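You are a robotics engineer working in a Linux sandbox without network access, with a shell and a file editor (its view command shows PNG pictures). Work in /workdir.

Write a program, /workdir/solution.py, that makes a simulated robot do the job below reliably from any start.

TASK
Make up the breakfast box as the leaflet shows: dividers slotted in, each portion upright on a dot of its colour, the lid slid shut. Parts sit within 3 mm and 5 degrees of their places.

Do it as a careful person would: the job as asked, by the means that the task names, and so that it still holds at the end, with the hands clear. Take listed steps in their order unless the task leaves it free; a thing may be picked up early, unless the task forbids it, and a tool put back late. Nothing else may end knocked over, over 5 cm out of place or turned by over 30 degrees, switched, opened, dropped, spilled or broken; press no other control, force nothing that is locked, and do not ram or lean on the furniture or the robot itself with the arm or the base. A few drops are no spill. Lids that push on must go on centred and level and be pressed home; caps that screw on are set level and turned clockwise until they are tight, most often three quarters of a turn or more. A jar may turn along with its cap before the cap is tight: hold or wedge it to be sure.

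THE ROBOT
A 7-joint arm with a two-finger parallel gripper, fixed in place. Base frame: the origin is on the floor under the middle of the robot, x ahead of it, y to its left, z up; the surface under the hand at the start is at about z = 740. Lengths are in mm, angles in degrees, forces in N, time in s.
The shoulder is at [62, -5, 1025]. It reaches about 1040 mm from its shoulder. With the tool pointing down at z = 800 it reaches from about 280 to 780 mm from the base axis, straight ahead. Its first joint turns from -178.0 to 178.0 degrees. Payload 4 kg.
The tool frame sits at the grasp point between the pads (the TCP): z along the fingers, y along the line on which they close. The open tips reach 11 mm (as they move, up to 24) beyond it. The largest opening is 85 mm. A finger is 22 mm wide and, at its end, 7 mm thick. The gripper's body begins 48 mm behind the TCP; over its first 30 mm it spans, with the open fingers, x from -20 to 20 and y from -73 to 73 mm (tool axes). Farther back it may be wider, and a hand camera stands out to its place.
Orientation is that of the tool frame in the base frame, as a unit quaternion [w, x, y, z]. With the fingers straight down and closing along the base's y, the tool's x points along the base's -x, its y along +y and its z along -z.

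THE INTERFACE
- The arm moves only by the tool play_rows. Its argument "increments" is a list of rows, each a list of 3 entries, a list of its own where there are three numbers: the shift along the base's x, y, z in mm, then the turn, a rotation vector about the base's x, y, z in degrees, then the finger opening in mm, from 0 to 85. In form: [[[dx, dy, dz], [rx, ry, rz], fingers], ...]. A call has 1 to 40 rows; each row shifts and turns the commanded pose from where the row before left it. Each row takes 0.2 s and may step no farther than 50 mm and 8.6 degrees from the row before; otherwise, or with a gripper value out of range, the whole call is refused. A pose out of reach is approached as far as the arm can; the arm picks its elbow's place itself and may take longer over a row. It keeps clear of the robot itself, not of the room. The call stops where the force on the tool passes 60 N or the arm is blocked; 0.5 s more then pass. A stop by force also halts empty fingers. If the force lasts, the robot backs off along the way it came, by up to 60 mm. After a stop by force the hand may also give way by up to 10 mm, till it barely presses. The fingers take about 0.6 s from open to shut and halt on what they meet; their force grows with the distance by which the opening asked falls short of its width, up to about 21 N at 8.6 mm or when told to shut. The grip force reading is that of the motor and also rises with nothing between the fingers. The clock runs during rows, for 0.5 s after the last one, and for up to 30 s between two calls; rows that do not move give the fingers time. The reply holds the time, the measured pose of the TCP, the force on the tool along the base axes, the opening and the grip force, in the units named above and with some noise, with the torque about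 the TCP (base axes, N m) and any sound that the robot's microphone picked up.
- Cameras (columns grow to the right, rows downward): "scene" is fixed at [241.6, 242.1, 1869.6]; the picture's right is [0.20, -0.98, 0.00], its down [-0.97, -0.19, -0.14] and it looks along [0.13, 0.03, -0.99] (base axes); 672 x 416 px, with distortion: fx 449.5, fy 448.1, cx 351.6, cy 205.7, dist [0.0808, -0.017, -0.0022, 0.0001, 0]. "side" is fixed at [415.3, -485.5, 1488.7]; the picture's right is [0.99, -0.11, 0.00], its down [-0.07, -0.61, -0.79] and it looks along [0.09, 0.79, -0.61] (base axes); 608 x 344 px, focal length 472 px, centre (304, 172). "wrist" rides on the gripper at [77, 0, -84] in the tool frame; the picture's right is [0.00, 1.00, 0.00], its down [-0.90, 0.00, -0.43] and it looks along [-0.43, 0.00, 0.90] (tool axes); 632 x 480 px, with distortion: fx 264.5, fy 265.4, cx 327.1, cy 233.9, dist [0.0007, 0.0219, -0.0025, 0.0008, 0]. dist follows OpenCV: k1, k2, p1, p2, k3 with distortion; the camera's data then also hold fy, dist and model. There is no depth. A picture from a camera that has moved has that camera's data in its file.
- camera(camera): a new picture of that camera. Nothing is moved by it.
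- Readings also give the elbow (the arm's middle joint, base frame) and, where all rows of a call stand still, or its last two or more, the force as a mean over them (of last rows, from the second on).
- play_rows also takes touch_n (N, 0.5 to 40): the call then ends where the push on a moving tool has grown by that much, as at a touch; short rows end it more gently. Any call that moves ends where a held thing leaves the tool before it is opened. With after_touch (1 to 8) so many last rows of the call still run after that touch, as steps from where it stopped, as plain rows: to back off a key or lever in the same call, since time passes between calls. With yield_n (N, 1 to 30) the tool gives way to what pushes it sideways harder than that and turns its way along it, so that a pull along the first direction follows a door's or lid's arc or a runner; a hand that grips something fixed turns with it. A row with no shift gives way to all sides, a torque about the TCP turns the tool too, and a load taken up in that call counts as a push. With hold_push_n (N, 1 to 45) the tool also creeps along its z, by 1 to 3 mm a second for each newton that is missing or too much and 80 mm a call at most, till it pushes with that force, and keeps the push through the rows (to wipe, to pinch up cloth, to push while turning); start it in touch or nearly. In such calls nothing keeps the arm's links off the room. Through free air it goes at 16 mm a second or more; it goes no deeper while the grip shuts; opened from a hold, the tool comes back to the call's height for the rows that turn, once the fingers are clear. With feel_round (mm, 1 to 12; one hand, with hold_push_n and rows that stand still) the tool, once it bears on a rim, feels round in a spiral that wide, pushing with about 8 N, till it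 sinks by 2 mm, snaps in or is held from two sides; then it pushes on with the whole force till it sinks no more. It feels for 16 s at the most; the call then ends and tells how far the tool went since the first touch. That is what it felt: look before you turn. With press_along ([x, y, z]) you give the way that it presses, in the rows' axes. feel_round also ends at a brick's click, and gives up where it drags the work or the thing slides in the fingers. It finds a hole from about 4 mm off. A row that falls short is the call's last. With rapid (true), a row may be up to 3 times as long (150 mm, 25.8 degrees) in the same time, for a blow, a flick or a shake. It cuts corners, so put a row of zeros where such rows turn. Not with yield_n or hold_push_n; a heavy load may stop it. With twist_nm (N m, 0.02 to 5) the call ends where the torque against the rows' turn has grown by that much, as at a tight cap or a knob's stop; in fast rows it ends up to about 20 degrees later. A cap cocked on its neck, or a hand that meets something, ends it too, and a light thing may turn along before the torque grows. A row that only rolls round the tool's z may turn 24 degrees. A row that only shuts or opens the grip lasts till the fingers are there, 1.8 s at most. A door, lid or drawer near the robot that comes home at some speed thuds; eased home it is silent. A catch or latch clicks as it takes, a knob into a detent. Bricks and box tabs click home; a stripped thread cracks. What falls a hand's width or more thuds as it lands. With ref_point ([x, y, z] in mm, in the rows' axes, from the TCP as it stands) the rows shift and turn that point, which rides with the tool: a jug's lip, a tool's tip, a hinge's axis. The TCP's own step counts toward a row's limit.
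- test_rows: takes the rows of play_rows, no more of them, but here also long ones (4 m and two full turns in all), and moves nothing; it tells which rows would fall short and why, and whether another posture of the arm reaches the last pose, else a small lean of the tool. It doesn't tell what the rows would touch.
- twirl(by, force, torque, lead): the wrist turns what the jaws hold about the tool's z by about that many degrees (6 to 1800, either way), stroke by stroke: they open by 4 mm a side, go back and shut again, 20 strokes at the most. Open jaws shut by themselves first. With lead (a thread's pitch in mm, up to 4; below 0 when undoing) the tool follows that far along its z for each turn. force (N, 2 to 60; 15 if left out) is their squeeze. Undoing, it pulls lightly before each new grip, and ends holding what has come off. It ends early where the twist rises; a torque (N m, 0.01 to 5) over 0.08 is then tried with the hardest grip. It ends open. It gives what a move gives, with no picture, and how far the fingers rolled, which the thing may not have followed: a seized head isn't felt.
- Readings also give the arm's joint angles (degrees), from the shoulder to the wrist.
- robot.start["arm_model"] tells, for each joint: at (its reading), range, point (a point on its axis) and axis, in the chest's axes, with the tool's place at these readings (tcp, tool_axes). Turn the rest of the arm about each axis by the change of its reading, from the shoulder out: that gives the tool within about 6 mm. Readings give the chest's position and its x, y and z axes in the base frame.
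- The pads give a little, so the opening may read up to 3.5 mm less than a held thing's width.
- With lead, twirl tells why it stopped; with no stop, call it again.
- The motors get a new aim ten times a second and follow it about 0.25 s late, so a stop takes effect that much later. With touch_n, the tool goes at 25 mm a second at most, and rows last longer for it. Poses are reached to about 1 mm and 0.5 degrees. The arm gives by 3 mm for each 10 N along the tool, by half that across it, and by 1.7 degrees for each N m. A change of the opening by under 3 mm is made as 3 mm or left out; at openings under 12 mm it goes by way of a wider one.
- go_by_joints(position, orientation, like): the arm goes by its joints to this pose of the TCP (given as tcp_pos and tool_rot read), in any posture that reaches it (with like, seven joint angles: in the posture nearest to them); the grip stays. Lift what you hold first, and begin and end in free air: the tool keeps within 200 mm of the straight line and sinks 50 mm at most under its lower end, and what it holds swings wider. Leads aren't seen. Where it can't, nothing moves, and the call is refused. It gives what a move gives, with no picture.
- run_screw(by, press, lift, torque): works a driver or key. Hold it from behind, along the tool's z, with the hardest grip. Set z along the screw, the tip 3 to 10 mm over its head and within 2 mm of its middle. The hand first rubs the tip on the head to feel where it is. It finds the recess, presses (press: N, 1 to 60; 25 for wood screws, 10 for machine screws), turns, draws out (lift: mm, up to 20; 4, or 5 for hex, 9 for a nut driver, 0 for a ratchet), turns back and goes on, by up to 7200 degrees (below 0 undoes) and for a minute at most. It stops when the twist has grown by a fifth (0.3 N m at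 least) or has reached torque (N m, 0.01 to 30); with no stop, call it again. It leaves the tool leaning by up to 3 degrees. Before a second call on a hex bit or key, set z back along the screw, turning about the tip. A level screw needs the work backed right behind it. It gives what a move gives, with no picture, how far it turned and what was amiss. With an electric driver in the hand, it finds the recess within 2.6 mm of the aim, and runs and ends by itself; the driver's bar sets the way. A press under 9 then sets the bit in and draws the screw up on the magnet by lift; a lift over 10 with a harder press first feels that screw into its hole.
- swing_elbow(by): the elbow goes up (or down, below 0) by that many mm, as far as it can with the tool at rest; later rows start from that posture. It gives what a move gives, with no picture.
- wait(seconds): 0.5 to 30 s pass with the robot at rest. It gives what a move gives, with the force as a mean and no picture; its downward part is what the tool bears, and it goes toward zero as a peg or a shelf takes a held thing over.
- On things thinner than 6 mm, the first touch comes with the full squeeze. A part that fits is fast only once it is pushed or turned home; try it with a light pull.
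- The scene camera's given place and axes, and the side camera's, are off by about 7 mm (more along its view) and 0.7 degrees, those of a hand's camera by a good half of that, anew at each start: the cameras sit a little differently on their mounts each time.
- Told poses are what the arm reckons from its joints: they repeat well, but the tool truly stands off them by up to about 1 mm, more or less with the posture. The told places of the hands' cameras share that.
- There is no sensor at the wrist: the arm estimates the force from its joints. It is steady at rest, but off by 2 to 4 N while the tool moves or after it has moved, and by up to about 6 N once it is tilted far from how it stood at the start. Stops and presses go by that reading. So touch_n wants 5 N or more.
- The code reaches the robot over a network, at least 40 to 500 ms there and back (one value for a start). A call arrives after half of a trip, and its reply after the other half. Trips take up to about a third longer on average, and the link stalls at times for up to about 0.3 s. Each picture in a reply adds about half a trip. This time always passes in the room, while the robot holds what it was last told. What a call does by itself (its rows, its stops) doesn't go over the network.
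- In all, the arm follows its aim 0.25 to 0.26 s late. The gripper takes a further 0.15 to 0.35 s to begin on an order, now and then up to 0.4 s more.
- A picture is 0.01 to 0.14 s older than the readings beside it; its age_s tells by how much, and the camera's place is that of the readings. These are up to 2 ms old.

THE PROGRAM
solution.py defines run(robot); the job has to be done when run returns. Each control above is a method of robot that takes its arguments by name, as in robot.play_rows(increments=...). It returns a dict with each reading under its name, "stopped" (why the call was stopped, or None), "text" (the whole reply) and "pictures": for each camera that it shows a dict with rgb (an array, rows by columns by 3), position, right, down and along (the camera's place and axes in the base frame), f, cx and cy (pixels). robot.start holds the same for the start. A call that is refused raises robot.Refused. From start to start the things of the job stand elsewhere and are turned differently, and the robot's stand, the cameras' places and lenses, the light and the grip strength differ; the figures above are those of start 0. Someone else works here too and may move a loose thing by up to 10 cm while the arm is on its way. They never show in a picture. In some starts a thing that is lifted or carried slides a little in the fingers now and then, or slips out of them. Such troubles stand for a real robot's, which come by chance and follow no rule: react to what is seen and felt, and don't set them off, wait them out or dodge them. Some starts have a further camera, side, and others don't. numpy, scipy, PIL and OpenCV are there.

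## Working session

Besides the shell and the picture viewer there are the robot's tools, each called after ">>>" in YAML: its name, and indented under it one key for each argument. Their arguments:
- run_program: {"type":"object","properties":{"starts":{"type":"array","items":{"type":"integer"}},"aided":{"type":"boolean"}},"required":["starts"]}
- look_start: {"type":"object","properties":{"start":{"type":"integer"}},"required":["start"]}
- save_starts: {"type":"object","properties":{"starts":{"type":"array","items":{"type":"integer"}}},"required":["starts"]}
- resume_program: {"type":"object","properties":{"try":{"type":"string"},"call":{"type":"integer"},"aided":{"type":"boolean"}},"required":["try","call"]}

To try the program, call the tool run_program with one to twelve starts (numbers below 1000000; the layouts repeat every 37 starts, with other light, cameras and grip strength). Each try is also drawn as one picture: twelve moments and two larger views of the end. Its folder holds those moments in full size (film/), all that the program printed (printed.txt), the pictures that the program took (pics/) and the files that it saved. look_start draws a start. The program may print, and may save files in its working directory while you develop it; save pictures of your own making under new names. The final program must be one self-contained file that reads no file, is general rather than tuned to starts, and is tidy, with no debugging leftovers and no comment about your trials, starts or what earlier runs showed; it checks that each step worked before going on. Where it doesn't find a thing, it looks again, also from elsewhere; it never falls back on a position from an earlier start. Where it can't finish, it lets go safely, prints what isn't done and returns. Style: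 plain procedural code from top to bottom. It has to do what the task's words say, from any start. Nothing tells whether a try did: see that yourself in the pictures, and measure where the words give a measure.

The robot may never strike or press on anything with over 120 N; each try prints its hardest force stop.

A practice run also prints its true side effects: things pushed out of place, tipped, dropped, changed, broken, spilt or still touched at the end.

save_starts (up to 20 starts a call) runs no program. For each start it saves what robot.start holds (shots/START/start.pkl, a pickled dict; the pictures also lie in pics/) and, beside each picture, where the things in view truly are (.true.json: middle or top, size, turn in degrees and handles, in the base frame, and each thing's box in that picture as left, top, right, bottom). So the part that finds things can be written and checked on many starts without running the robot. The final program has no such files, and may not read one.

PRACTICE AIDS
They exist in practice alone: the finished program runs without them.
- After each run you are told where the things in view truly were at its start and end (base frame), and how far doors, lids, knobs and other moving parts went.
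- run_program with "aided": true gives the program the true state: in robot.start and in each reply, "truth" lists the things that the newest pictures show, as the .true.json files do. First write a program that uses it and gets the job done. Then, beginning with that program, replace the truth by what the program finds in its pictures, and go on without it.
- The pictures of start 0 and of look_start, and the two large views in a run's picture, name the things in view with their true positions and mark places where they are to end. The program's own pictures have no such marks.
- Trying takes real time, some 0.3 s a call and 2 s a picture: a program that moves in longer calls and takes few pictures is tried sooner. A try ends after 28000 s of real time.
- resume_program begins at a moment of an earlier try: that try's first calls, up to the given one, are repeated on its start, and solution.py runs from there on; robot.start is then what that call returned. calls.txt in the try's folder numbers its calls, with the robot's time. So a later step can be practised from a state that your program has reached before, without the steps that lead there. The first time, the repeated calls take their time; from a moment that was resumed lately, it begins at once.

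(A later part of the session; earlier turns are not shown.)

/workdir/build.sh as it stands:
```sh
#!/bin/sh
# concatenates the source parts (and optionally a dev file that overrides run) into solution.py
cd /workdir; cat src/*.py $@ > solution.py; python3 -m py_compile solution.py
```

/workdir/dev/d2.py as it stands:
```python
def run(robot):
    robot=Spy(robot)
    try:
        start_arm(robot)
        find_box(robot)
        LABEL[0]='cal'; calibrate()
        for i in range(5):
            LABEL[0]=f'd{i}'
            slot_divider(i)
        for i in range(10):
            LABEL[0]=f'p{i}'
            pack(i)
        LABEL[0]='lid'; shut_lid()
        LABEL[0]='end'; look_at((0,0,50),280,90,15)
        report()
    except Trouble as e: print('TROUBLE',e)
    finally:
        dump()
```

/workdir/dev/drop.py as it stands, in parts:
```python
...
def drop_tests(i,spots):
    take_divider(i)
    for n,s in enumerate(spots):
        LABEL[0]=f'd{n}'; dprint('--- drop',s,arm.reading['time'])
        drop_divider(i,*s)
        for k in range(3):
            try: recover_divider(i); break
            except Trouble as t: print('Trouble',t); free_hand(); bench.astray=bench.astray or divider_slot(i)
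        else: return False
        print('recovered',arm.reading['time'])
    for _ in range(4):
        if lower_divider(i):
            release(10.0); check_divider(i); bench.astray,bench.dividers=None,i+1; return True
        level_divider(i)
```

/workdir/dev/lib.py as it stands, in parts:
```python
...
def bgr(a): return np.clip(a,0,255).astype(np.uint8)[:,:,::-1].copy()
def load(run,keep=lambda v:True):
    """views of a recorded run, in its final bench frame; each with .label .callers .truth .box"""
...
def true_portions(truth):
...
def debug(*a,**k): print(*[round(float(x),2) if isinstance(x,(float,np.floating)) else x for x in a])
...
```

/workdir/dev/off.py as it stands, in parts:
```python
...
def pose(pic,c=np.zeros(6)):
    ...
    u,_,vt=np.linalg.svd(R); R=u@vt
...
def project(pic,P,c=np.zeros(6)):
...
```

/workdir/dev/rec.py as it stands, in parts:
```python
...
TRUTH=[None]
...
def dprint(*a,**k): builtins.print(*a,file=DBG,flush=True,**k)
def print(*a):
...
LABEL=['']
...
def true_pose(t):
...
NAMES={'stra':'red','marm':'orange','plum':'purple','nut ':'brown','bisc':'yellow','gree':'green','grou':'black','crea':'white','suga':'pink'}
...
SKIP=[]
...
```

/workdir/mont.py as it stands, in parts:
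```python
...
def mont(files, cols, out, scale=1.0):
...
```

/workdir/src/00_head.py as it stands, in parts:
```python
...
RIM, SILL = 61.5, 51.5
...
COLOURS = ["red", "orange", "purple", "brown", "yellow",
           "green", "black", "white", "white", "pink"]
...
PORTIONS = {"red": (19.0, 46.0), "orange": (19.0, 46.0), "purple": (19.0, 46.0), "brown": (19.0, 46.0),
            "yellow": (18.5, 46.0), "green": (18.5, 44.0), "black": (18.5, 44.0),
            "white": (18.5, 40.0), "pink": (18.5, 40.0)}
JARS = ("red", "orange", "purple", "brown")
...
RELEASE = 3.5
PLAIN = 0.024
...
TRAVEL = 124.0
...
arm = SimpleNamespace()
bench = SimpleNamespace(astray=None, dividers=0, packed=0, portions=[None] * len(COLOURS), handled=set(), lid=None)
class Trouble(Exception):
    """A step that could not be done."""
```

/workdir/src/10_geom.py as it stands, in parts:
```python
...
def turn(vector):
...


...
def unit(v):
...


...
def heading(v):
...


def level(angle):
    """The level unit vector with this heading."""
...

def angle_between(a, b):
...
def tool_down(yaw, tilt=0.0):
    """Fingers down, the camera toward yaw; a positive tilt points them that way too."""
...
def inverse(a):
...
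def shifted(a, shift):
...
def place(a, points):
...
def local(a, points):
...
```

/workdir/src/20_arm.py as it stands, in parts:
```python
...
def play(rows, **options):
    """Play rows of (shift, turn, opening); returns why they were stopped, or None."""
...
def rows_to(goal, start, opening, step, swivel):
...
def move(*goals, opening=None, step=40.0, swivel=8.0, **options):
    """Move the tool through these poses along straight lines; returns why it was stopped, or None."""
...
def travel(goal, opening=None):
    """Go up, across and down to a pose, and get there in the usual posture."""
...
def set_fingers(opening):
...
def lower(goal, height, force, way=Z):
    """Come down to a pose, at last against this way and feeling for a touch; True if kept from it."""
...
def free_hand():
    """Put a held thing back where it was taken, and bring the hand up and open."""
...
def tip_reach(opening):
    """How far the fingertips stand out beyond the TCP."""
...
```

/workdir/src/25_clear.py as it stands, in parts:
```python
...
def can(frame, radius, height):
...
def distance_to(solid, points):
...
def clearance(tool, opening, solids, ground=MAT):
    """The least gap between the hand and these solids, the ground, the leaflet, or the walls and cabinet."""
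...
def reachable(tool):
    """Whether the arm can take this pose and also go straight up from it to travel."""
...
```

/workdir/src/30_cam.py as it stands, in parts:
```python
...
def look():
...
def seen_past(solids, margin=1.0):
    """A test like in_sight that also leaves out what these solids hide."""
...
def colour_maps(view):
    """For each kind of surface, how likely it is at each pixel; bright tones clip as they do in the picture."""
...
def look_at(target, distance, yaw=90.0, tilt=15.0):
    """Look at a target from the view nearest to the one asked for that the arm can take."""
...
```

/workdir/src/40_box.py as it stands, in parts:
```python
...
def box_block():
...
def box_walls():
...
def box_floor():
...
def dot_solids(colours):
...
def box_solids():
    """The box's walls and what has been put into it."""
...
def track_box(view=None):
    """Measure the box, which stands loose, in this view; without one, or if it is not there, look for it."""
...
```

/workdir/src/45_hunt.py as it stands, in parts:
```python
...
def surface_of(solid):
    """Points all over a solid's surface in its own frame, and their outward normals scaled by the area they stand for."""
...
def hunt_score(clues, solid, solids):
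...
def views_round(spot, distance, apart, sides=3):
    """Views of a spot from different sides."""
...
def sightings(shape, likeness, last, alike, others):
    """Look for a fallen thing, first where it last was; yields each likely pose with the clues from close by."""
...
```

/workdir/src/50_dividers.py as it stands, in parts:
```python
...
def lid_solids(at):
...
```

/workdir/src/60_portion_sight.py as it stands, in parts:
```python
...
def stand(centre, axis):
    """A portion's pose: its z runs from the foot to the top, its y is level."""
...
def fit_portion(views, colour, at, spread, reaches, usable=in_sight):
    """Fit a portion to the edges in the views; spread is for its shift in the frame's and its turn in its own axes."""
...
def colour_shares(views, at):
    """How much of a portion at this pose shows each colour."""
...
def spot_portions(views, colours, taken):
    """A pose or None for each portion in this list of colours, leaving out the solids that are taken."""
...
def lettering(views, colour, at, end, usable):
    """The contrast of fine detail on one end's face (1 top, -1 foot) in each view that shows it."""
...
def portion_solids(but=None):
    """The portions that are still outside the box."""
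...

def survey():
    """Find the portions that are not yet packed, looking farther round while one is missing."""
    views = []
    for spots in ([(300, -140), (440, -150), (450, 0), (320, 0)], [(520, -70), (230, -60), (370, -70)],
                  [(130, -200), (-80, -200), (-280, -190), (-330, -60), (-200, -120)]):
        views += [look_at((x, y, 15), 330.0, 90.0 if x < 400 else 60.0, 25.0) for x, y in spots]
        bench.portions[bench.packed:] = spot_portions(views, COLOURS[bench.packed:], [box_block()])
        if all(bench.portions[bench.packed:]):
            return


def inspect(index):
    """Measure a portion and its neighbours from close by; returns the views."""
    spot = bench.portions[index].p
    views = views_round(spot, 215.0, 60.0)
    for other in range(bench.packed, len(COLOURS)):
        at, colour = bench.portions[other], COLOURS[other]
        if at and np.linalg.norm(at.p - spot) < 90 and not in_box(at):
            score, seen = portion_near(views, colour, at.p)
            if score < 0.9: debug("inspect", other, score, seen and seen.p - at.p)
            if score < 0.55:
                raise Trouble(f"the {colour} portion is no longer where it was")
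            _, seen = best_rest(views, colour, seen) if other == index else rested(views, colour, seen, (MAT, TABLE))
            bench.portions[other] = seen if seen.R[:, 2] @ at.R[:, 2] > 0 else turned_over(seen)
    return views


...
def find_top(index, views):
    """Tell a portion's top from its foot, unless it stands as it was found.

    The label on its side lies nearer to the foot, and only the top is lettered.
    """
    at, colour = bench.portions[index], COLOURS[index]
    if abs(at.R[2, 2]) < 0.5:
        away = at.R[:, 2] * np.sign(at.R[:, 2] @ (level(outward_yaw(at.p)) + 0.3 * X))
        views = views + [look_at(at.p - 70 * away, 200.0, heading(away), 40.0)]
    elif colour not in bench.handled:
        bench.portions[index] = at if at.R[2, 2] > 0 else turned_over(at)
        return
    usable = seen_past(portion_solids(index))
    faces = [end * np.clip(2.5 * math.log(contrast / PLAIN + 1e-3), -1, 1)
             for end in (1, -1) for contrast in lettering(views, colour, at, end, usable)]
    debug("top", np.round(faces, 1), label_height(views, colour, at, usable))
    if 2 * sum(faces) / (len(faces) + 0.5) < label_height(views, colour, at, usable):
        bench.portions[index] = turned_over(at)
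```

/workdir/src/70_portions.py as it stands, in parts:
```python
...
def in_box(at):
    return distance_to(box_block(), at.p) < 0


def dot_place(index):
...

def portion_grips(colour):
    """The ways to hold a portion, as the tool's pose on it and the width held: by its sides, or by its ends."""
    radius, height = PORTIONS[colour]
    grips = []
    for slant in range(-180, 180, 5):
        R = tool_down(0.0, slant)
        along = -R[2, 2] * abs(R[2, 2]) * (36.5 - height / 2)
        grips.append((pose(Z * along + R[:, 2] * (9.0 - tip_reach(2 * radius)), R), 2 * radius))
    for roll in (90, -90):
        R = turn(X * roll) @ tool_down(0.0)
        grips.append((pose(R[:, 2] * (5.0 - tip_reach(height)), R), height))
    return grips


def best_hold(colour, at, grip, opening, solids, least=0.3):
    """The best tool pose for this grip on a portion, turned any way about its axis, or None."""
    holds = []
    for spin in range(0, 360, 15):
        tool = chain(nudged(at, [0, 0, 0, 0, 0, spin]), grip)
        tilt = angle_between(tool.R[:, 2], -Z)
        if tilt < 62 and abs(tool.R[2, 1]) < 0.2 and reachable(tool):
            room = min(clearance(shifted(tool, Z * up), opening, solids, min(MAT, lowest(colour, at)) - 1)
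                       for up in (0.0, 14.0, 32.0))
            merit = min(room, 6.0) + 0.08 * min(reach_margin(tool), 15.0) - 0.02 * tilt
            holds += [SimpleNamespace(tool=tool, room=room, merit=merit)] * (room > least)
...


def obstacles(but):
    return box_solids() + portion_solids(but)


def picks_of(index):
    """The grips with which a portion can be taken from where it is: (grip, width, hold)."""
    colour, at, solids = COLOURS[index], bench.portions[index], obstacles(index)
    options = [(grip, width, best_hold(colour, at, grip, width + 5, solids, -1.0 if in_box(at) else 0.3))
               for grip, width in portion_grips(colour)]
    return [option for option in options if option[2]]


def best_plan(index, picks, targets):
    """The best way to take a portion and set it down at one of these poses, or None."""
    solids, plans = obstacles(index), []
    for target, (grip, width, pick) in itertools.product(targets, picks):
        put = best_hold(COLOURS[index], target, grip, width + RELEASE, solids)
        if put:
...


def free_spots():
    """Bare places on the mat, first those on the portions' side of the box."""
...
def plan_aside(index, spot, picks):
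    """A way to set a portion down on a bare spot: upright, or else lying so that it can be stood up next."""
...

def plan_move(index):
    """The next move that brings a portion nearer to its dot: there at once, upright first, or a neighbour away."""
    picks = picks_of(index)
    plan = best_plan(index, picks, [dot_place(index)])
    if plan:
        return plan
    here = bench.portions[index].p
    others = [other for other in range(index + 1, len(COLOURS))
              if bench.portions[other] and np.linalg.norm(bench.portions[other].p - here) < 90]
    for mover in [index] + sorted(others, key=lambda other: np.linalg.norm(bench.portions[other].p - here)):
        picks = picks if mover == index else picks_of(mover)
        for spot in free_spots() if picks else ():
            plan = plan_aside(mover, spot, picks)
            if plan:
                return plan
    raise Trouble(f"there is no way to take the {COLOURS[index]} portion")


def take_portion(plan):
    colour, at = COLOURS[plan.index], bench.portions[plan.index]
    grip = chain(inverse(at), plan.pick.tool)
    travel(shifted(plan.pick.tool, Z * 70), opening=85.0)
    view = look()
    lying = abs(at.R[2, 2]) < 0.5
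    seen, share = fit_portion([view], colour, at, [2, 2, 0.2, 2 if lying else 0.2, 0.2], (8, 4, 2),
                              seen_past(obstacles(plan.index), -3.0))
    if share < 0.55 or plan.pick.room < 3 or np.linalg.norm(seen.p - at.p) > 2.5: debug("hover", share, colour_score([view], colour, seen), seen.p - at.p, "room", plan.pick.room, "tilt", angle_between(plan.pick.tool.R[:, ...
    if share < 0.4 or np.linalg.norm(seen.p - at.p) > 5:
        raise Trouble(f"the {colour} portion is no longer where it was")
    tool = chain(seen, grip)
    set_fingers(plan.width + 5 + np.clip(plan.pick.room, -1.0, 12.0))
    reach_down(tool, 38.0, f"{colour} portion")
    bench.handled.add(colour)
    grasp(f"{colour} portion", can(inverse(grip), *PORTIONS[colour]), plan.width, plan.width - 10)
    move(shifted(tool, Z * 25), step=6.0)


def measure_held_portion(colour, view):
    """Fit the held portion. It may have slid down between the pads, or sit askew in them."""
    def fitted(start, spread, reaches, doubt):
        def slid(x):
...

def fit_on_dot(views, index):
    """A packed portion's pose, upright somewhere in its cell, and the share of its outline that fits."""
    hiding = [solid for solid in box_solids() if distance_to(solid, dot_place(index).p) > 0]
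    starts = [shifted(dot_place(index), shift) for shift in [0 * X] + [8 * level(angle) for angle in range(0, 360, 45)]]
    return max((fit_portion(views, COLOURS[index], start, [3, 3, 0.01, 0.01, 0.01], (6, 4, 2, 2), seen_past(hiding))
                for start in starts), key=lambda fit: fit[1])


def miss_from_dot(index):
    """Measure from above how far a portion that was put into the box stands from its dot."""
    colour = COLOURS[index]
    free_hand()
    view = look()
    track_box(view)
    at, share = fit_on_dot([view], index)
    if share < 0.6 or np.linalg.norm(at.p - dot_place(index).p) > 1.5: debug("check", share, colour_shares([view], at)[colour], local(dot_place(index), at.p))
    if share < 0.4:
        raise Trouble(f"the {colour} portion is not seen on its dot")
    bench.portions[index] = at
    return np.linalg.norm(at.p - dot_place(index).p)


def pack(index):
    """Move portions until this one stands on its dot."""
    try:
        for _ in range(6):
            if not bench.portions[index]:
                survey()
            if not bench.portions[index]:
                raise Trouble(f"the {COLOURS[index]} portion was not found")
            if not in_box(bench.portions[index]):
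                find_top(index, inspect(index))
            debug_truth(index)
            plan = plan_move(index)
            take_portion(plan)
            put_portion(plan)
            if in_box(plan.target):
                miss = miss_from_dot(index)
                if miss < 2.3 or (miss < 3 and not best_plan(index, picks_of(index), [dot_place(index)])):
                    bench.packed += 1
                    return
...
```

```bash
cd /workdir && python3 - <<'E'
p='src/60_portion_sight.py'; s=open(p).read()
old=s[s.index("def survey():"):s.index("def inspect(index):")]
new='''def furnishings():
    """The racks and the loose lid."""
    return bench.racks + lid_solids(bench.loose_lid)


def on_bare_ground(at):
    return not in_box(at) and all(distance_to(solid, [*at.p[:2], solid.pose.p[2]]) > 22 for solid in furnishings())


def survey():
    """Find the portions that are not yet packed, looking farther round while one is missing."""
    views = []
    for spots in ([(300, -140), (440, -150), (450, 0), (320, 0)], [(520, -70), (230, -60), (370, -70), (180, -200)]):
        views += [look_at((x, y, 15), 330.0, 90.0 if x < 400 else 60.0, 25.0) for x, y in spots]
        bench.portions[bench.packed:] = spot_portions(views, COLOURS[bench.packed:], [box_block()])
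        if all(bench.portions[bench.packed:]):
            return


def portion_in(view, colour):
    """How likely each pixel shows a portion of this colour, or the label and lettering on it."""
    maps = colour_maps(view)
    beside = cv2.dilate(cv2.blur(maps[colour], (3, 3)), np.ones((25, 25) if colour in JARS else (7, 7)))
    return np.clip(maps[colour] + beside * (0.4 if colour == "white" else maps["white"]), 0, 1)


def fit_stray(clues, colour, at, solids):
    """Fit a portion that lies anyhow, taking it as upright or level where that fits nearly as well."""
    views, axis = [clue.view for clue in clues], at.R[:, 2]
    starts = [(stand(at.p, end * unit(way)), [4, 4, 3, *freedom], doubt) for end in (1, -1)
              for way, freedom, doubt in ((axis, (8, 8), 0.08), (Z, (0.01, 0.01), 0.0),
                                          (axis * [1, 1, 0] + 1e-6 * X, (8, 0.01), 0.0))]
    fits = [(*fit_portion(views, colour, start, spread, (6, 4, 2, 2), seen_past(solids)), doubt)
            for start, spread, doubt in starts]
    at, share, _ = max(fits, key=lambda fit: fit[1] - fit[2] + hunt_score(clues, can(fit[0], *PORTIONS[colour]), solids))
    return stand(at.p, at.R[:, 2]), share


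def find_stray(index):
    """Measure a portion that may lie in the box or on other things; returns the views."""
    track_box()
    colour, last = COLOURS[index], bench.portions[index] or bench.box
    wooden, packed = box_solids()[4:9] + furnishings()[3:], box_solids()[9:]
    alike = dot_solids([colour]) + packed + portion_solids(index) + bench.racks + wooden
    others = box_walls() + [box_floor(), furnishings()[2]]
    likeness = functools.partial(portion_in, colour=colour)
    for at, clues in sightings(can(last, *PORTIONS[colour]), likeness, last.p, alike, others):
        at, share = fit_stray(clues, colour, at, alike + others)
        debug("stray", at.p, share, angle_between(at.R[:, 2], Z))
        if share > 0.45:
            bench.portions[index] = at
            return [clue.view for clue in clues]
    raise Trouble(f"the {colour} portion was not found")


'''
s=s.replace(old,new)
s=s.replace("if at and np.linalg.norm(at.p - spot) < 90 and not in_box(at):","if at and np.linalg.norm(at.p - spot) < 90 and on_bare_ground(at):")
s=s.replace("    usable = seen_past(portion_solids(index))\n","    usable = seen_past(obstacles(index))\n")
open(p,'w').write(s)

p='src/70_portions.py'; s=open(p).read()
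s=s.replace('''    return distance_to(box_block(), at.p) < 0
''','''    return distance_to(box_block(), [*at.p[:2], RIM / 2]) < 0
''')
old=s[s.index("def portion_grips("):s.index("def best_hold(")]
new='''def portion_grips(colour, depth=9.0):
    """The ways to hold a portion with the fingertips this far past its axis: the tool's pose on it and the width held."""
    radius, height = PORTIONS[colour]
    grips = []
    for slant in range(-180, 180, 5):
        R = tool_down(0.0, slant)
        along = -R[2, 2] * abs(R[2, 2]) * (36.5 - height / 2)
        short = max(0.0, -depth * abs(R[0, 2]) - 11 * abs(R[2, 2]))
        if depth > -5 or abs(R[2, 2]) < 0.5:
            grips.append((pose(Z * along + R[:, 2] * (depth - tip_reach(2 * radius)), R),
                          2 * math.sqrt(radius ** 2 - short ** 2)))
    for roll in (90, -90):
        R = turn(X * roll) @ tool_down(0.0)
        grips.append((pose(R[:, 2] * (depth - 4 - tip_reach(height)), R), height))
    return grips


'''
s=s.replace(old,new)
old=s[s.index("def obstacles(but):"):s.index("def best_plan(")]
new='''def obstacles(but):
    return box_solids() + furnishings() + portion_solids(but)


def picks_of(index, at=None):
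    """The deepest grips with which a portion can be taken from where it is: (grip, width, hold)."""
    colour, at, solids = COLOURS[index], at or bench.portions[index], obstacles(index)
    for depth in (9.0, 2.0, -3.0, -7.0):
        options = [(grip, width, best_hold(colour, at, grip, round(width + 5), solids, -1.0 if in_box(at) else 0.3))
                   for grip, width in portion_grips(colour, depth)]
        if any(hold for _, _, hold in options):
            return [option for option in options if option[2]]
    return []


'''
s=s.replace(old,new)
open(p,'w').write(s)
E
grep -n "survey\|in_box" src/*.py | grep -v "^src/70"
```

```text
src/50_dividers.py:57:    survey()
src/60_portion_sight.py:206:    return not in_box(at) and all(distance_to(solid, [*at.p[:2], solid.pose.p[2]]) > 22 for solid in furnishings())
src/60_portion_sight.py:209:def survey():
```

```bash
cd /workdir && python3 - <<'E'
p='src/70_portions.py'; s=open(p).read()
s=s.replace("    for depth in (9.0, 2.0, -3.0, -7.0):\n","    for depth in (9.0,) if on_bare_ground(at) else (9.0, 2.0, -3.0, -7.0):\n")
s=s.replace("def picks_of(index, at=None):","def picks_of(index):").replace("COLOURS[index], at or bench.portions[index], obstacles(index)","COLOURS[index], bench.portions[index], obstacles(index)")
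old=s[s.index("def plan_move(index):"):s.index("def take_portion(plan):")]
new='''def plan_move(index):
    """The next move for a portion: to its dot if it is due, else aside and upright, else a neighbour away; or None."""
    picks = picks_of(index)
    plan = best_plan(index, picks, [dot_place(index)] * (index == bench.packed))
    if plan:
        return plan
    here = bench.portions[index]
    others = [other for other in range(index + 1, len(COLOURS)) if bench.portions[other] and not in_box(here)
              and np.linalg.norm(bench.portions[other].p - here.p) < 90]
    for mover in [index] + sorted(others, key=lambda other: np.linalg.norm(bench.portions[other].p - here.p)):
        picks = picks if mover == index else picks_of(mover)
        for spot in free_spots() if picks else ():
            plan = plan_aside(mover, spot, picks)
            if plan:
                return plan
    return None


def roll_free(index):
    """Roll a lying portion under the fingertips to where they have the most room beside it."""
    colour, at, solids = COLOURS[index], bench.portions[index], obstacles(index)
    radius, way = PORTIONS[colour][0], at.R[:, 1]
    points = place(at, surface_of(can(at, *PORTIONS[colour]))[0])
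    pinch = pose(at.p + Z * (7 + tip_reach(2 * radius)), tool_down(heading(way) + 90))
    shifts = [way * length for length in sorted(range(-15, 16), key=abs)
              if min(distance_to(solid, points + way * length + Z * 2).min() for solid in solids) > -2]
    shift = max(shifts, key=lambda shift: clearance(shifted(pinch, shift), 2 * radius, solids), default=0 * way)
    turns = [tool_down(heading(way) + yaw) for yaw in (0, 180)]
    tools = [pose(at.p - shift / 2 + Z * (radius + tip_reach(0.0)), R) for R in turns]
    tools = [tool for tool in tools if reachable(tool)]
    debug("roll", shift, len(tools))
    if abs(at.R[2, 2]) > 0.2 or np.linalg.norm(shift) < 1 or not tools:
        raise Trouble(f"there is no way to take the {colour} portion")
    travel(shifted(tools[0], Z * 40), opening=0.0)
    lower(shifted(tools[0], -Z * 8), 20.0, 5.0)
    pressed = shifted(arm.aim, -Z * 2.5)
    move(pressed, shifted(pressed, 2 * shift), step=2.0)
    move(shifted(arm.aim, Z * 12), step=2.0)
    bench.portions[index] = shifted(at, shift)
    free_hand()


'''
s=s.replace(old,new)
old=s[s.index("def fit_on_dot(views, index):"):]
new='''def fit_on_dot(views, index):
    """A packed portion's pose, upright somewhere in its cell, or None if it does not stand there top up."""
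    colour, dot = COLOURS[index], dot_place(index)
    usable = seen_past([solid for solid in box_solids() if distance_to(solid, dot.p) > 0])
    fits = []
    for shift in [0 * X] + [8 * level(angle) for angle in range(0, 360, 45)]:
        at, share = fit_portion(views, colour, shifted(dot, shift), [3, 3, 0.01, 0.01, 0.01], (6, 4, 2, 2), usable)
        fits.append((share + 0.5 * colour_shares(views, at)[colour] - 0.01 * np.linalg.norm(at.p - dot.p), share, at))
    _, share, at = max(fits, key=lambda fit: fit[0])
    contrast = max(lettering(views, colour, at, 1, usable), default=0.0)
    if share < 0.6 or np.linalg.norm(at.p - dot.p) > 1.5 or contrast < 0.04: debug("check", share, colour_shares(views, at)[colour], local(dot, at.p), contrast * 10)
    return at if share > 0.45 and contrast > PLAIN else None


def miss_from_dot(index):
    """Measure from above how far a portion that was put into the box stands from its dot; in doubt, from all round."""
    free_hand()
    views, dot = [look()], dot_place(index)
    track_box(views[0])
    for again in (True, False):
        at = fit_on_dot(views, index)
        miss = np.linalg.norm(at.p - dot_place(index).p) if at else np.inf
        if miss < 2.3 or not again:
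            bench.portions[index] = at or dot
            return miss
        views += views_round(dot.p, 200.0, 40.0)


def next_portion(index):
    """The portion to move next, measured: this one, unless a later one has fallen into the box."""
    if not bench.portions[index]:
        survey()
        for other in range(index + 1, len(COLOURS)):
            if not bench.portions[other] and COLOURS[other] in bench.handled:
                find_stray(other)
    index = max([index] + [other for other, at in enumerate(bench.portions) if at and in_box(at)])
    at = bench.portions[index]
    find_top(index, inspect(index) if at and on_bare_ground(at) else find_stray(index))
    debug_truth(index)
    return index


def pack(index):
    """Move portions until this one stands on its dot."""
    miss = np.inf
    try:
        for _ in range(8):
            mover = index if miss < 6 else next_portion(index)
            plan, miss = plan_move(mover), np.inf
            if not plan:
                roll_free(mover)
                continue
            take_portion(plan)
            put_portion(plan)
            if in_box(plan.target):
                miss = miss_from_dot(index)
                if miss < 2.3 or (miss < 3 and not best_plan(index, picks_of(index), [dot_place(index)])):
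                    bench.packed += 1
                    return
        raise Trouble(f"the {COLOURS[index]} portion is not yet on its dot")
    except Trouble:
        bench.portions[index] = None
        raise


'''
s=s.replace(old,new)
open(p,'w').write(s)
E
cat > dev/pdrops.py <<'E'
SKIP+=['shut_lid']
_put_portion=put_portion; DROPPED=set(); RNG=[]
def put_portion(plan):
    if not RNG: RNG.append(np.random.default_rng(int(abs(arm.camera_error[0])*1e5)))
    if in_box(plan.target) and plan.index not in DROPPED:
        DROPPED.add(plan.index)
        put=best_hold(COLOURS[plan.index], plan.target, inverse(arm.held.pose), plan.width + RELEASE, obstacles(plan.index), -2.0)
        goal=shifted(put.tool,Z*(TRAVEL-put.tool.p[2])); up=shifted(arm.aim,Z*(TRAVEL-arm.aim.p[2])); move(up)
        rows=rows_to(goal,arm.aim,arm.opening,40.0,8.0); P=up.p+np.cumsum([r[0] for r in rows],axis=0)
        ks=[k for k in range(len(rows)) if in_box(pose(P[min(k+3,len(rows)-1)],np.eye(3)))]
        k=RNG[0].choice(ks[:max(1,len(ks)-3)]); arm.held=None; w=plan.width+8
        dprint('--- drop',plan.index,k,len(rows),arm.reading['time'])
        play([(s,t,w if n>=k else g) for n,(s,t,g) in enumerate(rows)]); set_fingers(w)
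        raise Trouble('dropped')
    return _put_portion(plan)
_take_portion=take_portion
def take_portion(plan):
    at=bench.portions[plan.index]
    if not on_bare_ground(at): debug('take',plan.width,'room',plan.pick.room,'tilt',angle_between(plan.pick.tool.R[:,2],-Z),'tip',place(plan.pick.tool,Z*22)-at.p,'to',plan.target.p,arm.reading['time'])
    _take_portion(plan)
_att=attempt
def attempt(step,*a):
    LABEL[0]=step.__name__[0]+''.join(map(str,a)) if a else step.__name__[:4]
    if step is not pack: return _att(step,*a)
    arm.shunned=[]
    for _ in range(5):
        try: step(*a); return True
        except Trouble as t: print('Trouble',t)
        try: free_hand()
        except Trouble as t: print('Trouble',t); free_hand()
    return False
def debug_truth(i):
    at=bench.portions[i]; c=[(np.linalg.norm(true_pose(t).p-at.p),true_pose(t).p,t['tilt']) for t in TRUTH[0] or [] if NAMES.get(t['name'][:4])==COLOURS[i]]
    if c: _,p,t=min(c,key=lambda a:a[0])
    if c and (np.linalg.norm(at.p-p)>2 or not on_bare_ground(at)): debug('at',at.p,'err',at.p-p,'tilt',angle_between(at.R[:,2],Z),t,'head',heading(at.R[:,2]))
E
./build.sh dev/rec.py dev/pdrops.py
```

```text
(no output)
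```

>>> run_program:
  starts: [56,6,71,51]
  aided: true

```text
start 56: the program ran to its end; ended at 1255 s after 666 calls; force stops 0; side effects: none; picture: runs/046_start56/film.png
truly, at the start (base frame, mm): long divider middle [406.0, 420.0, 770.0], turned -45.0 degrees; short divider middle [175.0, 688.0, 770.0], turned 45.0 degrees; short divider middle [204.0, 658.0, 770.0], turned 45.0 degrees; short divider middle [234.0, 629.0, 770.0], turned 45.0 degrees; short divider middle [264.0, 599.0, 770.0], turned 45.0 degrees; strawberry jam jar middle [683.0, 102.0, 772.0], turned -134.0 degrees; marmalade jar middle [830.0, 223.0, 772.0], turned 23.0 degrees; plum jam jar middle [786.0, 113.0, 759.0], turned 41.0 degrees; nut spread jar middle [499.0, 181.0, 772.0], turned -45.0 degrees; biscuit roll middle [665.0, 346.0, 772.0], turned -45.0 degrees; green tea tin middle [554.0, 133.0, 771.0], turned 120.0 degrees; ground coffee tin middle [815.0, 81.0, 762.0], turned -21.0 degrees; creamer tub middle [622.0, 266.0, 769.0], turned 170.0 degrees; creamer tub middle [612.0, 39.0, 769.0], turned 35.0 degrees; sugar drum middle [743.0, 264.0, 769.0], turned 10.0 degrees; sliding lid middle [339.0, 353.0, 760.0], turned -45.0 degrees
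truly, at the end (base frame, mm): long divider middle [476.0, 491.0, 772.0], turned -45.0 degrees; short divider middle [544.0, 424.0, 772.0], turned 45.0 degrees; short divider middle [499.0, 469.0, 772.0], turned 45.0 degrees; short divider middle [454.0, 515.0, 772.0], turned 45.0 degrees; short divider middle [409.0, 559.0, 772.0], turned 45.0 degrees; strawberry jam jar middle [408.0, 602.0, 782.0], turned -112.0 degrees; marmalade jar middle [830.0, 223.0, 772.0], turned 23.0 degrees; plum jam jar middle [786.0, 113.0, 759.0], turned 41.0 degrees; nut spread jar middle [499.0, 181.0, 772.0], turned -45.0 degrees; biscuit roll middle [665.0, 346.0, 772.0], turned -45.0 degrees; green tea tin middle [554.0, 133.0, 771.0], turned 120.0 degrees; ground coffee tin middle [815.0, 81.0, 762.0], turned -21.0 degrees; creamer tub middle [622.0, 266.0, 769.0], turned 170.0 degrees; creamer tub middle [612.0, 39.0, 769.0], turned 35.0 degrees; sugar drum middle [743.0, 264.0, 769.0], turned 10.0 degrees; sliding lid middle [339.0, 353.0, 760.0], turned -45.0 degrees
p0 Trouble there is no way to take the red portion
p0 Trouble there is no way to take the red portion
p0 Trouble the red portion was not found
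p0 Trouble the red portion was not found
p0 Not done: the red portion, the orange portion, the purple portion, the brown portion, the yellow portion, the green portion, the black portion, the white portion, the white portion, the pink portion, the lid

start 6: the program ran to its end; ended at 1444 s after 771 calls; force stops 0; side effects: none; picture: runs/046_start6/film.png
truly, at the start (base frame, mm): long divider middle [441.0, 455.0, 770.0], turned -45.0 degrees; short divider middle [210.0, 723.0, 770.0], turned 45.0 degrees; short divider middle [240.0, 694.0, 770.0], turned 45.0 degrees; short divider middle [270.0, 664.0, 770.0], turned 45.0 degrees; short divider middle [299.0, 634.0, 770.0], turned 45.0 degrees; strawberry jam jar middle [645.0, 216.0, 772.0], turned -45.0 degrees; marmalade jar middle [689.0, 73.0, 772.0], turned 11.0 degrees; plum jam jar middle [786.0, 106.0, 759.0], turned -131.0 degrees; nut spread jar middle [564.0, 184.0, 772.0], turned -169.0 degrees; biscuit roll middle [706.0, 183.0, 772.0], turned -37.0 degrees; green tea tin middle [875.0, 198.0, 762.0], turned -42.0 degrees; ground coffee tin middle [762.0, 237.0, 771.0], turned -16.0 degrees; creamer tub middle [635.0, 120.0, 769.0], turned -122.0 degrees; creamer tub middle [682.0, 328.0, 769.0], turned -54.0 degrees; sugar drum middle [597.0, 254.0, 769.0], turned -24.0 degrees; sliding lid middle [375.0, 389.0, 760.0], turned -45.0 degrees
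truly, at the end (base frame, mm): long divider middle [512.0, 526.0, 772.0], turned -45.0 degrees; short divider middle [580.0, 457.0, 772.0], turned 45.0 degrees; short divider middle [534.0, 503.0, 772.0], turned 45.0 degrees; short divider middle [489.0, 548.0, 772.0], turned 45.0 degrees; short divider middle [444.0, 594.0, 772.0], turned 45.0 degrees; strawberry jam jar middle [445.0, 640.0, 778.0], turned -20.0 degrees; marmalade jar middle [539.0, 470.0, 774.0], turned -135.0 degrees; plum jam jar middle [786.0, 106.0, 759.0], turned -131.0 degrees; nut spread jar middle [564.0, 184.0, 772.0], turned -169.0 degrees; biscuit roll middle [706.0, 183.0, 772.0], turned -37.0 degrees; green tea tin middle [875.0, 198.0, 762.0], turned -42.0 degrees; ground coffee tin middle [762.0, 237.0, 771.0], turned -16.0 degrees; creamer tub middle [635.0, 120.0, 769.0], turned -122.0 degrees; creamer tub middle [682.0, 328.0, 769.0], turned -55.0 degrees; sugar drum middle [597.0, 254.0, 769.0], turned -24.0 degrees; sliding lid middle [375.0, 389.0, 760.0], turned -45.0 degrees
p1 Trouble the fingers met something beside the orange portion
p1 Trouble the orange portion is no longer where it was
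p1 Trouble the fingers met something beside the orange portion
p1 Trouble the fingers met something beside the orange portion
p1 Not done: the orange portion, the purple portion, the brown portion, the yellow portion, the green portion, the black portion, the white portion, the white portion, the pink portion, the lid

start 71: the program ran to its end; ended at 1094 s after 644 calls; force stops 0; side effects: none; picture: runs/046_start71/film.png
truly, at the start (base frame, mm): long divider middle [406.0, 420.0, 770.0], turned -45.0 degrees; short divider middle [175.0, 688.0, 770.0], turned 45.0 degrees; short divider middle [204.0, 658.0, 770.0], turned 45.0 degrees; short divider middle [234.0, 629.0, 770.0], turned 45.0 degrees; short divider middle [264.0, 599.0, 770.0], turned 45.0 degrees; strawberry jam jar middle [723.0, 275.0, 772.0], turned 112.0 degrees; marmalade jar middle [572.0, 158.0, 772.0], turned -163.0 degrees; plum jam jar middle [602.0, 291.0, 772.0], turned -118.0 degrees; nut spread jar middle [675.0, 190.0, 772.0], turned 166.0 degrees; biscuit roll middle [602.0, 58.0, 772.0], turned -133.0 degrees; green tea tin middle [691.0, 5.0, 758.0], turned 53.0 degrees; ground coffee tin middle [758.0, 57.0, 762.0], turned 20.0 degrees; creamer tub middle [662.0, 345.0, 769.0], turned -69.0 degrees; creamer tub middle [813.0, 167.0, 764.0], turned -85.0 degrees; sugar drum middle [680.0, 98.0, 769.0], turned 155.0 degrees; sliding lid middle [339.0, 354.0, 760.0], turned -45.0 degrees
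truly, at the end (base frame, mm): long divider middle [484.0, 494.0, 772.0], turned -43.0 degrees; short divider middle [555.0, 430.0, 772.0], turned 47.0 degrees; short divider middle [507.0, 473.0, 772.0], turned 48.0 degrees; short divider middle [460.0, 516.0, 772.0], turned 47.0 degrees; short divider middle [413.0, 560.0, 772.0], turned 48.0 degrees; strawberry jam jar middle [603.0, 434.0, 774.0], turned 46.0 degrees; marmalade jar middle [572.0, 158.0, 772.0], turned -163.0 degrees; plum jam jar middle [602.0, 291.0, 772.0], turned -118.0 degrees; nut spread jar middle [675.0, 190.0, 772.0], turned 166.0 degrees; biscuit roll middle [602.0, 58.0, 772.0], turned -133.0 degrees; green tea tin middle [691.0, 5.0, 758.0], turned 53.0 degrees; ground coffee tin middle [758.0, 57.0, 762.0], turned 20.0 degrees; creamer tub middle [662.0, 345.0, 769.0], turned -69.0 degrees; creamer tub middle [813.0, 167.0, 764.0], turned -85.0 degrees; sugar drum middle [680.0, 98.0, 769.0], turned 155.0 degrees; sliding lid middle [339.0, 354.0, 760.0], turned -45.0 degrees
s4 Trouble: the divider slipped out of the fingers
p0 Trouble the red portion was not found
p0 Trouble the fingers met something beside the red portion
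p0 Trouble there is no way to take the red portion
p0 Trouble the red portion was missed
p0 Not done: the red portion, the orange portion, the purple portion, the brown portion, the yellow portion, the green portion, the black portion, the white portion, the white portion, the pink portion, the lid

start 51: the program ran to its end; ended at 1032 s after 586 calls; force stops 0; side effects: none; picture: runs/046_start51/film.png
truly, at the start (base frame, mm): long divider middle [300.0, 385.0, 770.0], turned -45.0 degrees; short divider middle [69.0, 653.0, 770.0], turned 45.0 degrees; short divider middle [98.0, 623.0, 770.0], turned 45.0 degrees; short divider middle [128.0, 593.0, 770.0], turned 45.0 degrees; short divider middle [158.0, 564.0, 770.0], turned 45.0 degrees; strawberry jam jar middle [716.0, 97.0, 759.0], turned -139.0 degrees; marmalade jar middle [615.0, -7.0, 759.0], turned 45.0 degrees; plum jam jar middle [571.0, 223.0, 772.0], turned 51.0 degrees; nut spread jar middle [457.0, 110.0, 772.0], turned 105.0 degrees; biscuit roll middle [639.0, 90.0, 772.0], turned -69.0 degrees; green tea tin middle [708.0, 218.0, 771.0], turned 27.0 degrees; ground coffee tin middle [644.0, 286.0, 771.0], turned 113.0 degrees; creamer tub middle [522.0, 75.0, 769.0], turned 0.0 degrees; creamer tub middle [497.0, 233.0, 769.0], turned 122.0 degrees; sugar drum middle [511.0, 158.0, 769.0], turned -102.0 degrees; sliding lid middle [233.0, 318.0, 760.0], turned -45.0 degrees
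truly, at the end (base frame, mm): long divider middle [371.0, 455.0, 772.0], turned -45.0 degrees; short divider middle [438.0, 388.0, 772.0], turned 45.0 degrees; short divider middle [393.0, 433.0, 772.0], turned 45.0 degrees; short divider middle [348.0, 478.0, 772.0], turned 45.0 degrees; short divider middle [303.0, 523.0, 772.0], turned 45.0 degrees; strawberry jam jar middle [351.0, 531.0, 774.0], turned 38.0 degrees; marmalade jar middle [615.0, -7.0, 759.0], turned 45.0 degrees; plum jam jar middle [571.0, 223.0, 772.0], turned 51.0 degrees; nut spread jar middle [457.0, 110.0, 772.0], turned 105.0 degrees; biscuit roll middle [639.0, 90.0, 772.0], turned -69.0 degrees; green tea tin middle [708.0, 218.0, 771.0], turned 27.0 degrees; ground coffee tin middle [644.0, 286.0, 771.0], turned 113.0 degrees; creamer tub middle [522.0, 75.0, 769.0], turned 0.0 degrees; creamer tub middle [497.0, 233.0, 769.0], turned 122.0 degrees; sugar drum middle [511.0, 158.0, 769.0], turned -102.0 degrees; sliding lid middle [233.0, 318.0, 760.0], turned -45.0 degrees
p0 Trouble the red portion was not found
p0 Trouble the red portion is no longer where it was
p0 Trouble the red portion is no longer where it was
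p0 Trouble there is no way to take the red portion
p0 Not done: the red portion, the orange portion, the purple portion, the brown portion, the yellow portion, the green portion, the black portion, the white portion, the white portion, the pink portion, the lid
```

```bash
cd /workdir && for s in 56 6 71 51; do echo "=== $s"; cut -c1-170 runs/046_start$s/debug.txt | sed 's/play_rows stopped in//; s/the force on the tool changed by as much a*//' | grep -v -E "^s[0-4] (hover|check) (0\.[6789]|1)|^box|Not done" | head -42; done
```

```text
=== 56
--- drop 0 6 15 371.6
Trouble dropped
p0 far [141.1 -29.3  28.3] 0.3
p0 near [134.4 -38.8  23.2] 0.32
p0 stray [135.4 -39.2  22.4] 0.42 90.0
p0 far [-158.1  254.6   15.8] -0.0
p0 far [140.8 -30.3  28.1] 0.31
p0 near [139.6 -35.9  26.8] 0.35
p0 stray [138.2 -35.2  29.1] 0.53 90.0
p0 top [-1.] -5.36
p0 at [138.2 -35.2  29.1] err [ 5.1 -1.   5.8] tilt 90.0 0 head -14.33
p0 roll [ 0.  0. -0.] 1
Trouble there is no way to take the red portion
p0 far [141.1 -30.   28.6] 0.31
p0 near [139.9 -35.5  26.3] 0.35
p0 stray [139.4 -35.5  27.2] 0.48 141.17
p0 top [-1. -1. -1.] 0.0
p0 at [139.4 -35.5  27.2] err [ 6.3 -1.3  3.9] tilt 38.83 0 head 163.95
p0 roll [-0. -0.  0.] 1
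Trouble there is no way to take the red portion
p0 far [140.9 -30.5  27.5] 0.28
p0 near [140.4 -34.7  26.8] 0.34
p0 stray [139.7 -35.6  27.1] 0.45 144.44
p0 far [-161.5  259.    14.1] -0.0
p0 far [141.  -30.3  26.6] 0.29
p0 near [140.3 -34.   26.8] 0.34
p0 stray [140.4 -34.7  27.1] 0.46 144.59
p0 top [-1. -1. -1. -1.] 0.0
p0 at [140.4 -34.7  27.1] err [ 7.3 -0.5  3.8] tilt 35.41 0 head 154.33
p0 take 38.0 room -0.8 tilt 30.6 tip [-6.1  3.   9.3] to [-128.1   32.7   23.4] 815.1
p0 hover 0.43 0.43 [-2.9  0.1 -0. ] room -0.8 tilt 30.6
p0 held red po 0.41 [-0.8 -0.4  0. ] [ 0. -0. -0.] true-seen [ 5.2 -2.3  1.2]
p0 held red po 0.38 [-0.5 -0.2 -0.1] [0. 0. 0.] true-seen [ 6.2 -1.7  1.2]
   STOP p0 852.9  row 10:  [-125.   34.   62.]
p0 lag 855.7 [-0.1  2.2 -6.4] [-0.1 -0.2 -0.2] [ 7.1 -1.1  7. ]
p0 set [1.9 1.2 5.4] [ 6.9 -1.1  6.9]
p0 lag 859.0 [-0.   1.9 -6.1] [-0.1 -0.2 -0.2] [ 1.   0.7 -1.1]
p0 check 0.55 0.64 [ 6.6 -6.9  0. ] 1.27
p0 check 0.46 0.81 [ 8.4 -8.  -0. ] 1.3
p0 far [-119.5   21.5   15.1] 0.08
p0 far [-97.9 247.7  13.8] 0.01
p0 far [-115.8   22.3   25. ] 0.15
=== 6
--- drop 0 2 12 357.8
Trouble dropped
p0 top [] -5.73
p0 top [1.] -5.79
p0 hover 0.53 0.61 [-0.5  0.3 -0. ] room 2.07 tilt 45.0
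p0 held red po 0.56 [-1.7  0.1  2.1] [ 0.  -0.3 -0. ] true-seen [ 0.5  0.  -1.4]
p0 top [1. 1. 1.] 0.0
p0 held red po 0.49 [-1.7  0.2  2.8] [-0.   0.1  0. ] true-seen [ 2.  -1.3 -1.5]
p0 held red po 0.58 [ 0.3 -0.4 -0.1] [-0.  0.  0.] true-seen [ 2.4 -0.3 -1.8]
--- drop 1 17 25 634.4
Trouble dropped
p1 far [ 57.8 -39.2  20.2] 0.28
p1 near [ 60.1 -43.8  30.8] 0.29
p1 stray [ 59.8 -43.3  29.3] 0.39 25.5
p1 far [ 57.9 -38.4  19.5] 0.32
p1 near [ 56.8 -38.4  19.6] 0.3
p1 stray [ 57.2 -38.9  19.3] 0.67 90.0
p1 top [] 8.2
p1 at [ 57.2 -38.9  19.3] err [-1.3 -0.3  0.8] tilt 90.0 90 head -179.09
p1 roll [-0.2 10.   0. ] 1
   STOP p1 803.9  row 5:  [ 58. -44.  61.]
p1 far [ 56.1 -26.   14.6] 0.27
p1 near [ 55.5 -28.8  15. ] 0.3
p1 stray [ 57.1 -27.5  19.1] 0.7 90.0
p1 top [] 8.15
p1 at [ 57.1 -27.5  19.1] err [-0.7 -0.9  0.6] tilt 90.0 90 head -179.22
p1 take 37.52 room -0.81 tilt 0.0 tip [-0.  -0.   3.2] to [308. -82.  13.] 869.6
p1 hover 0.74 0.4 [ 1.2  0.5 -0. ] room -0.81 tilt 0.0
   STOP p1 883.9  row 10:  [ 58. -26.  55.]
Trouble the fingers met something beside the orange portion
p1 far [ 58.1 -27.6  17.8] 0.34
p1 near [ 56.1 -25.8  18.5] 0.29
p1 stray [ 56.1 -24.2  13.3] 0.46 90.0
p1 top [] -8.99
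p1 at [ 56.1 -24.2  13.3] err [-1.7  2.5 -5.2] tilt 90.0 90 head -166.23
p1 roll [-3.1 12.6 -0. ] 1
   STOP p1 1017.6  row 4:  [ 57. -31.  60.]
p1 far [ 56.3 -16.3  12. ] 0.26
p1 near [ 56.5 -16.6  18.1] 0.28
p1 stray [ 57.4 -17.6  17.7] 0.48 90.0
p1 top [] -7.49
p1 at [ 57.4 -17.6  17.7] err [-1.2  2.6 -0.8] tilt 90.0 90 head -169.85
=== 71
   STOP s4 266.3  row 6: the held thing left the tool; the commande [-225.  -68.  124.]
Trouble: the divider slipped out of the fingers
s4 far [-270.7  -61.7   10.6] 1.19
s4 near [-269.6  -61.7   10.5] 1.23
s4 fit [-270.3  -61.6    9.6] 0.79 rise -0.0 [0.1 4.6]
s4 rack 0.61 [3. 1. 0.]
s4 rack 0.53 [-6.2 -0.1 -0. ]
s4 astray [-270.3  -61.6    9.6] err [-0.6  0.   0.6] tilt 90.0 90 top 24.0
s4 touch -0.68 [-0.4  0.1  3. ]
   STOP s4 325.7  row 4:  [-142.  -29.   85.]
s4 far [-143.   -28.7   64.7] 1.78
s4 near [-143.   -28.8   66.9] 1.85
s4 fit [-143.   -29.4   64.2] 0.77 rise 0.0 [8.  0.1]
s4 rack 0.78 [-0.7 -1.5 -0. ]
s4 rack 0.76 [-0.4  0.2 -0. ]
s4 astray [-143.   -29.4   64.2] err [-0.5 -0.4  1.2] tilt 90.0 90 top 30.1
   STOP s4 393.6  row 14:  [-163.  -18.  103.]
s4 lag 395.1 [ 1.8  0.2 -9.9] [ 0.3 -0.   0. ] [ 0.3 -1.3 11.2]
s4 levelled [-0.5  1.9  1.7] [ 0.3 -1.3 11.2]
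   STOP s4 407.8  row 5:  [ 97. -20.  82.]
   STOP s4 419.5  row 14:  [-161.  -18.  103.]
s4 lag 421.1 [  1.2  -0.2 -11.7] [-0.1 -0.   0.1] [ 0.9 -4.7 15.5]
s4 levelled [-0.1  0.9  2.3] [ 0.9 -4.7 15.5]
--- drop 0 6 16 472.9
Trouble dropped
p0 far [128.8  29.5  16. ] 0.19
p0 near [133.6  32.3   8.3] 0.16
p0 stray [131.8  31.4  12.3] 0.42 90.0
p0 far [132.2  25.7  15.4] 0.18
p0 near [136.3  29.   12.4] 0.17
p0 stray [136.1  31.2  13.1] 0.41 180.0
p0 far [128.4  34.1  10.7] 0.18
p0 near [129.2  31.2   9.7] 0.14
Trouble the red portion was not found
p0 far [130.5  27.4  19.6] 0.21
p0 near [130.5  30.8  16.7] 0.17
p0 stray [129.5  30.7  18.5] 0.72 90.0
p0 top [] -5.96
p0 at [129.5  30.7  18.5] err [-0.9 -0.1  0.5] tilt 90.0 90 head 0.02
p0 take 35.33 room -0.56 tilt 0.0 tip [-0.  -0.   7.2] to [ 224. -134.   13.] 822.1
p0 hover 0.68 0.13 [0.  0.6 0. ] room -0.56 tilt 0.0
   STOP p0 836.1  row 10:  [129.  31.  50.]
=== 51
s1 hover 0.54 [-1.3 -0.1 -0.1]
p0 top [1.] -5.54
p0 top [1.] -5.71
p0 held red po 0.63 [-0.5 -0.1  2.1] [-0.   0.3 -0. ] true-seen [ 1.1 -0.5 -2.9]
p0 top [1. 1. 1.] 0.0
--- drop 0 13 17 474.1
Trouble dropped
p0 far [-75.6  38.4  21.7] 0.14
p0 near [-67.3  41.    6.6] 0.16
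p0 stray [-67.4  42.6   6.1] 0.45 90.0
p0 far [-70.1  44.3  15.1] 0.15
p0 near [-71.7  40.4   7.5] 0.18
p0 stray [-71.   39.4  10.6] 0.44 90.0
p0 far [-67.3  61.4   6.3] 0.12
p0 far [-73.4  39.4  10.3] -0.03
Trouble the red portion was not found
p0 far [-71.9  41.2  25.1] 0.15
p0 near [-65.8  43.   12.1] 0.17
p0 stray [-65.3  40.6   9.3] 0.5 180.0
p0 top [-1. -1. -1. -1.] 0.0
p0 at [-65.3  40.6   9.3] err [ 2.6  0.2 -9.5] tilt 0.0 90 head -150.97
p0 take 38.0 room -0.33 tilt 10.0 tip [-0.   1.5  4.4] to [-128.4   32.5   23.2] 786.1
p0 hover 0.45 -0.02 [ 3.9 -3.4  0. ] room -0.33 tilt 10.0
Trouble the red portion is no longer where it was
p0 far [-75.9  44.4  11.7] 0.15
p0 near [-73.   37.8   8. ] 0.15
p0 stray [-72.7  37.9  11.1] 0.45 180.0
p0 top [-1. -1. -1.] 0.0
p0 at [-72.7  37.9  11.1] err [-4.8 -2.5 -7.7] tilt 0.0 90 head -7.62
p0 take 38.0 room -0.02 tilt 10.0 tip [0.  1.5 4.4] to [-128.2   32.7   23.2] 898.4
p0 hover 0.33 0.16 [ 0.4 -1.1  0. ] room -0.02 tilt 10.0
Trouble the red portion is no longer where it was
p0 far [-71.7  45.1  14.1] 0.13
p0 near [-72.6  39.8  12.4] 0.17
p0 stray [-70.6  41.6  12.6] 0.56 90.0
p0 top [] -7.39
p0 at [-70.6  41.6  12.6] err [-2.6  1.2 -6.2] tilt 90.0 90 head 172.05
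p0 roll [ -2.1 -14.9  -0. ] 0
Trouble there is no way to take the red portion
```

```bash
cd /workdir && cat > dev/t59.py <<'E'
exec(open('/workdir/dev/lib.py').read())
ims=[]
for run,t,col in eval(sys.argv[1]):
    V=[v for v in load(run,lambda v:t-70<v.time<=t) if t-70<v.time<=t and 'views_round' in v.callers][-4:]
    P=[p for c,p,*_ in true_portions(V[-1].truth) if c==col][0]
    a=[];b=[]
    for v in V:
        u,w=np.int32(project(v,P)); u=min(max(u,70),560); w=min(max(w,70),410)
        a.append(bgr(v.rgb[w-70:w+70,u-70:u+70])); b.append(bgr(np.dstack([portion_in(v,col)[w-70:w+70,u-70:u+70]*255]*3)))
    ims+=a+b
mont(ims,8,'/workdir/v/a.png',1.4)
E
python3 dev/t59.py "[('046_start56',815,'red'),('046_start6',803,'orange'),('046_start71',822,'red'),('046_start51',786,'red')]" && echo ok
```

```text
ok
```

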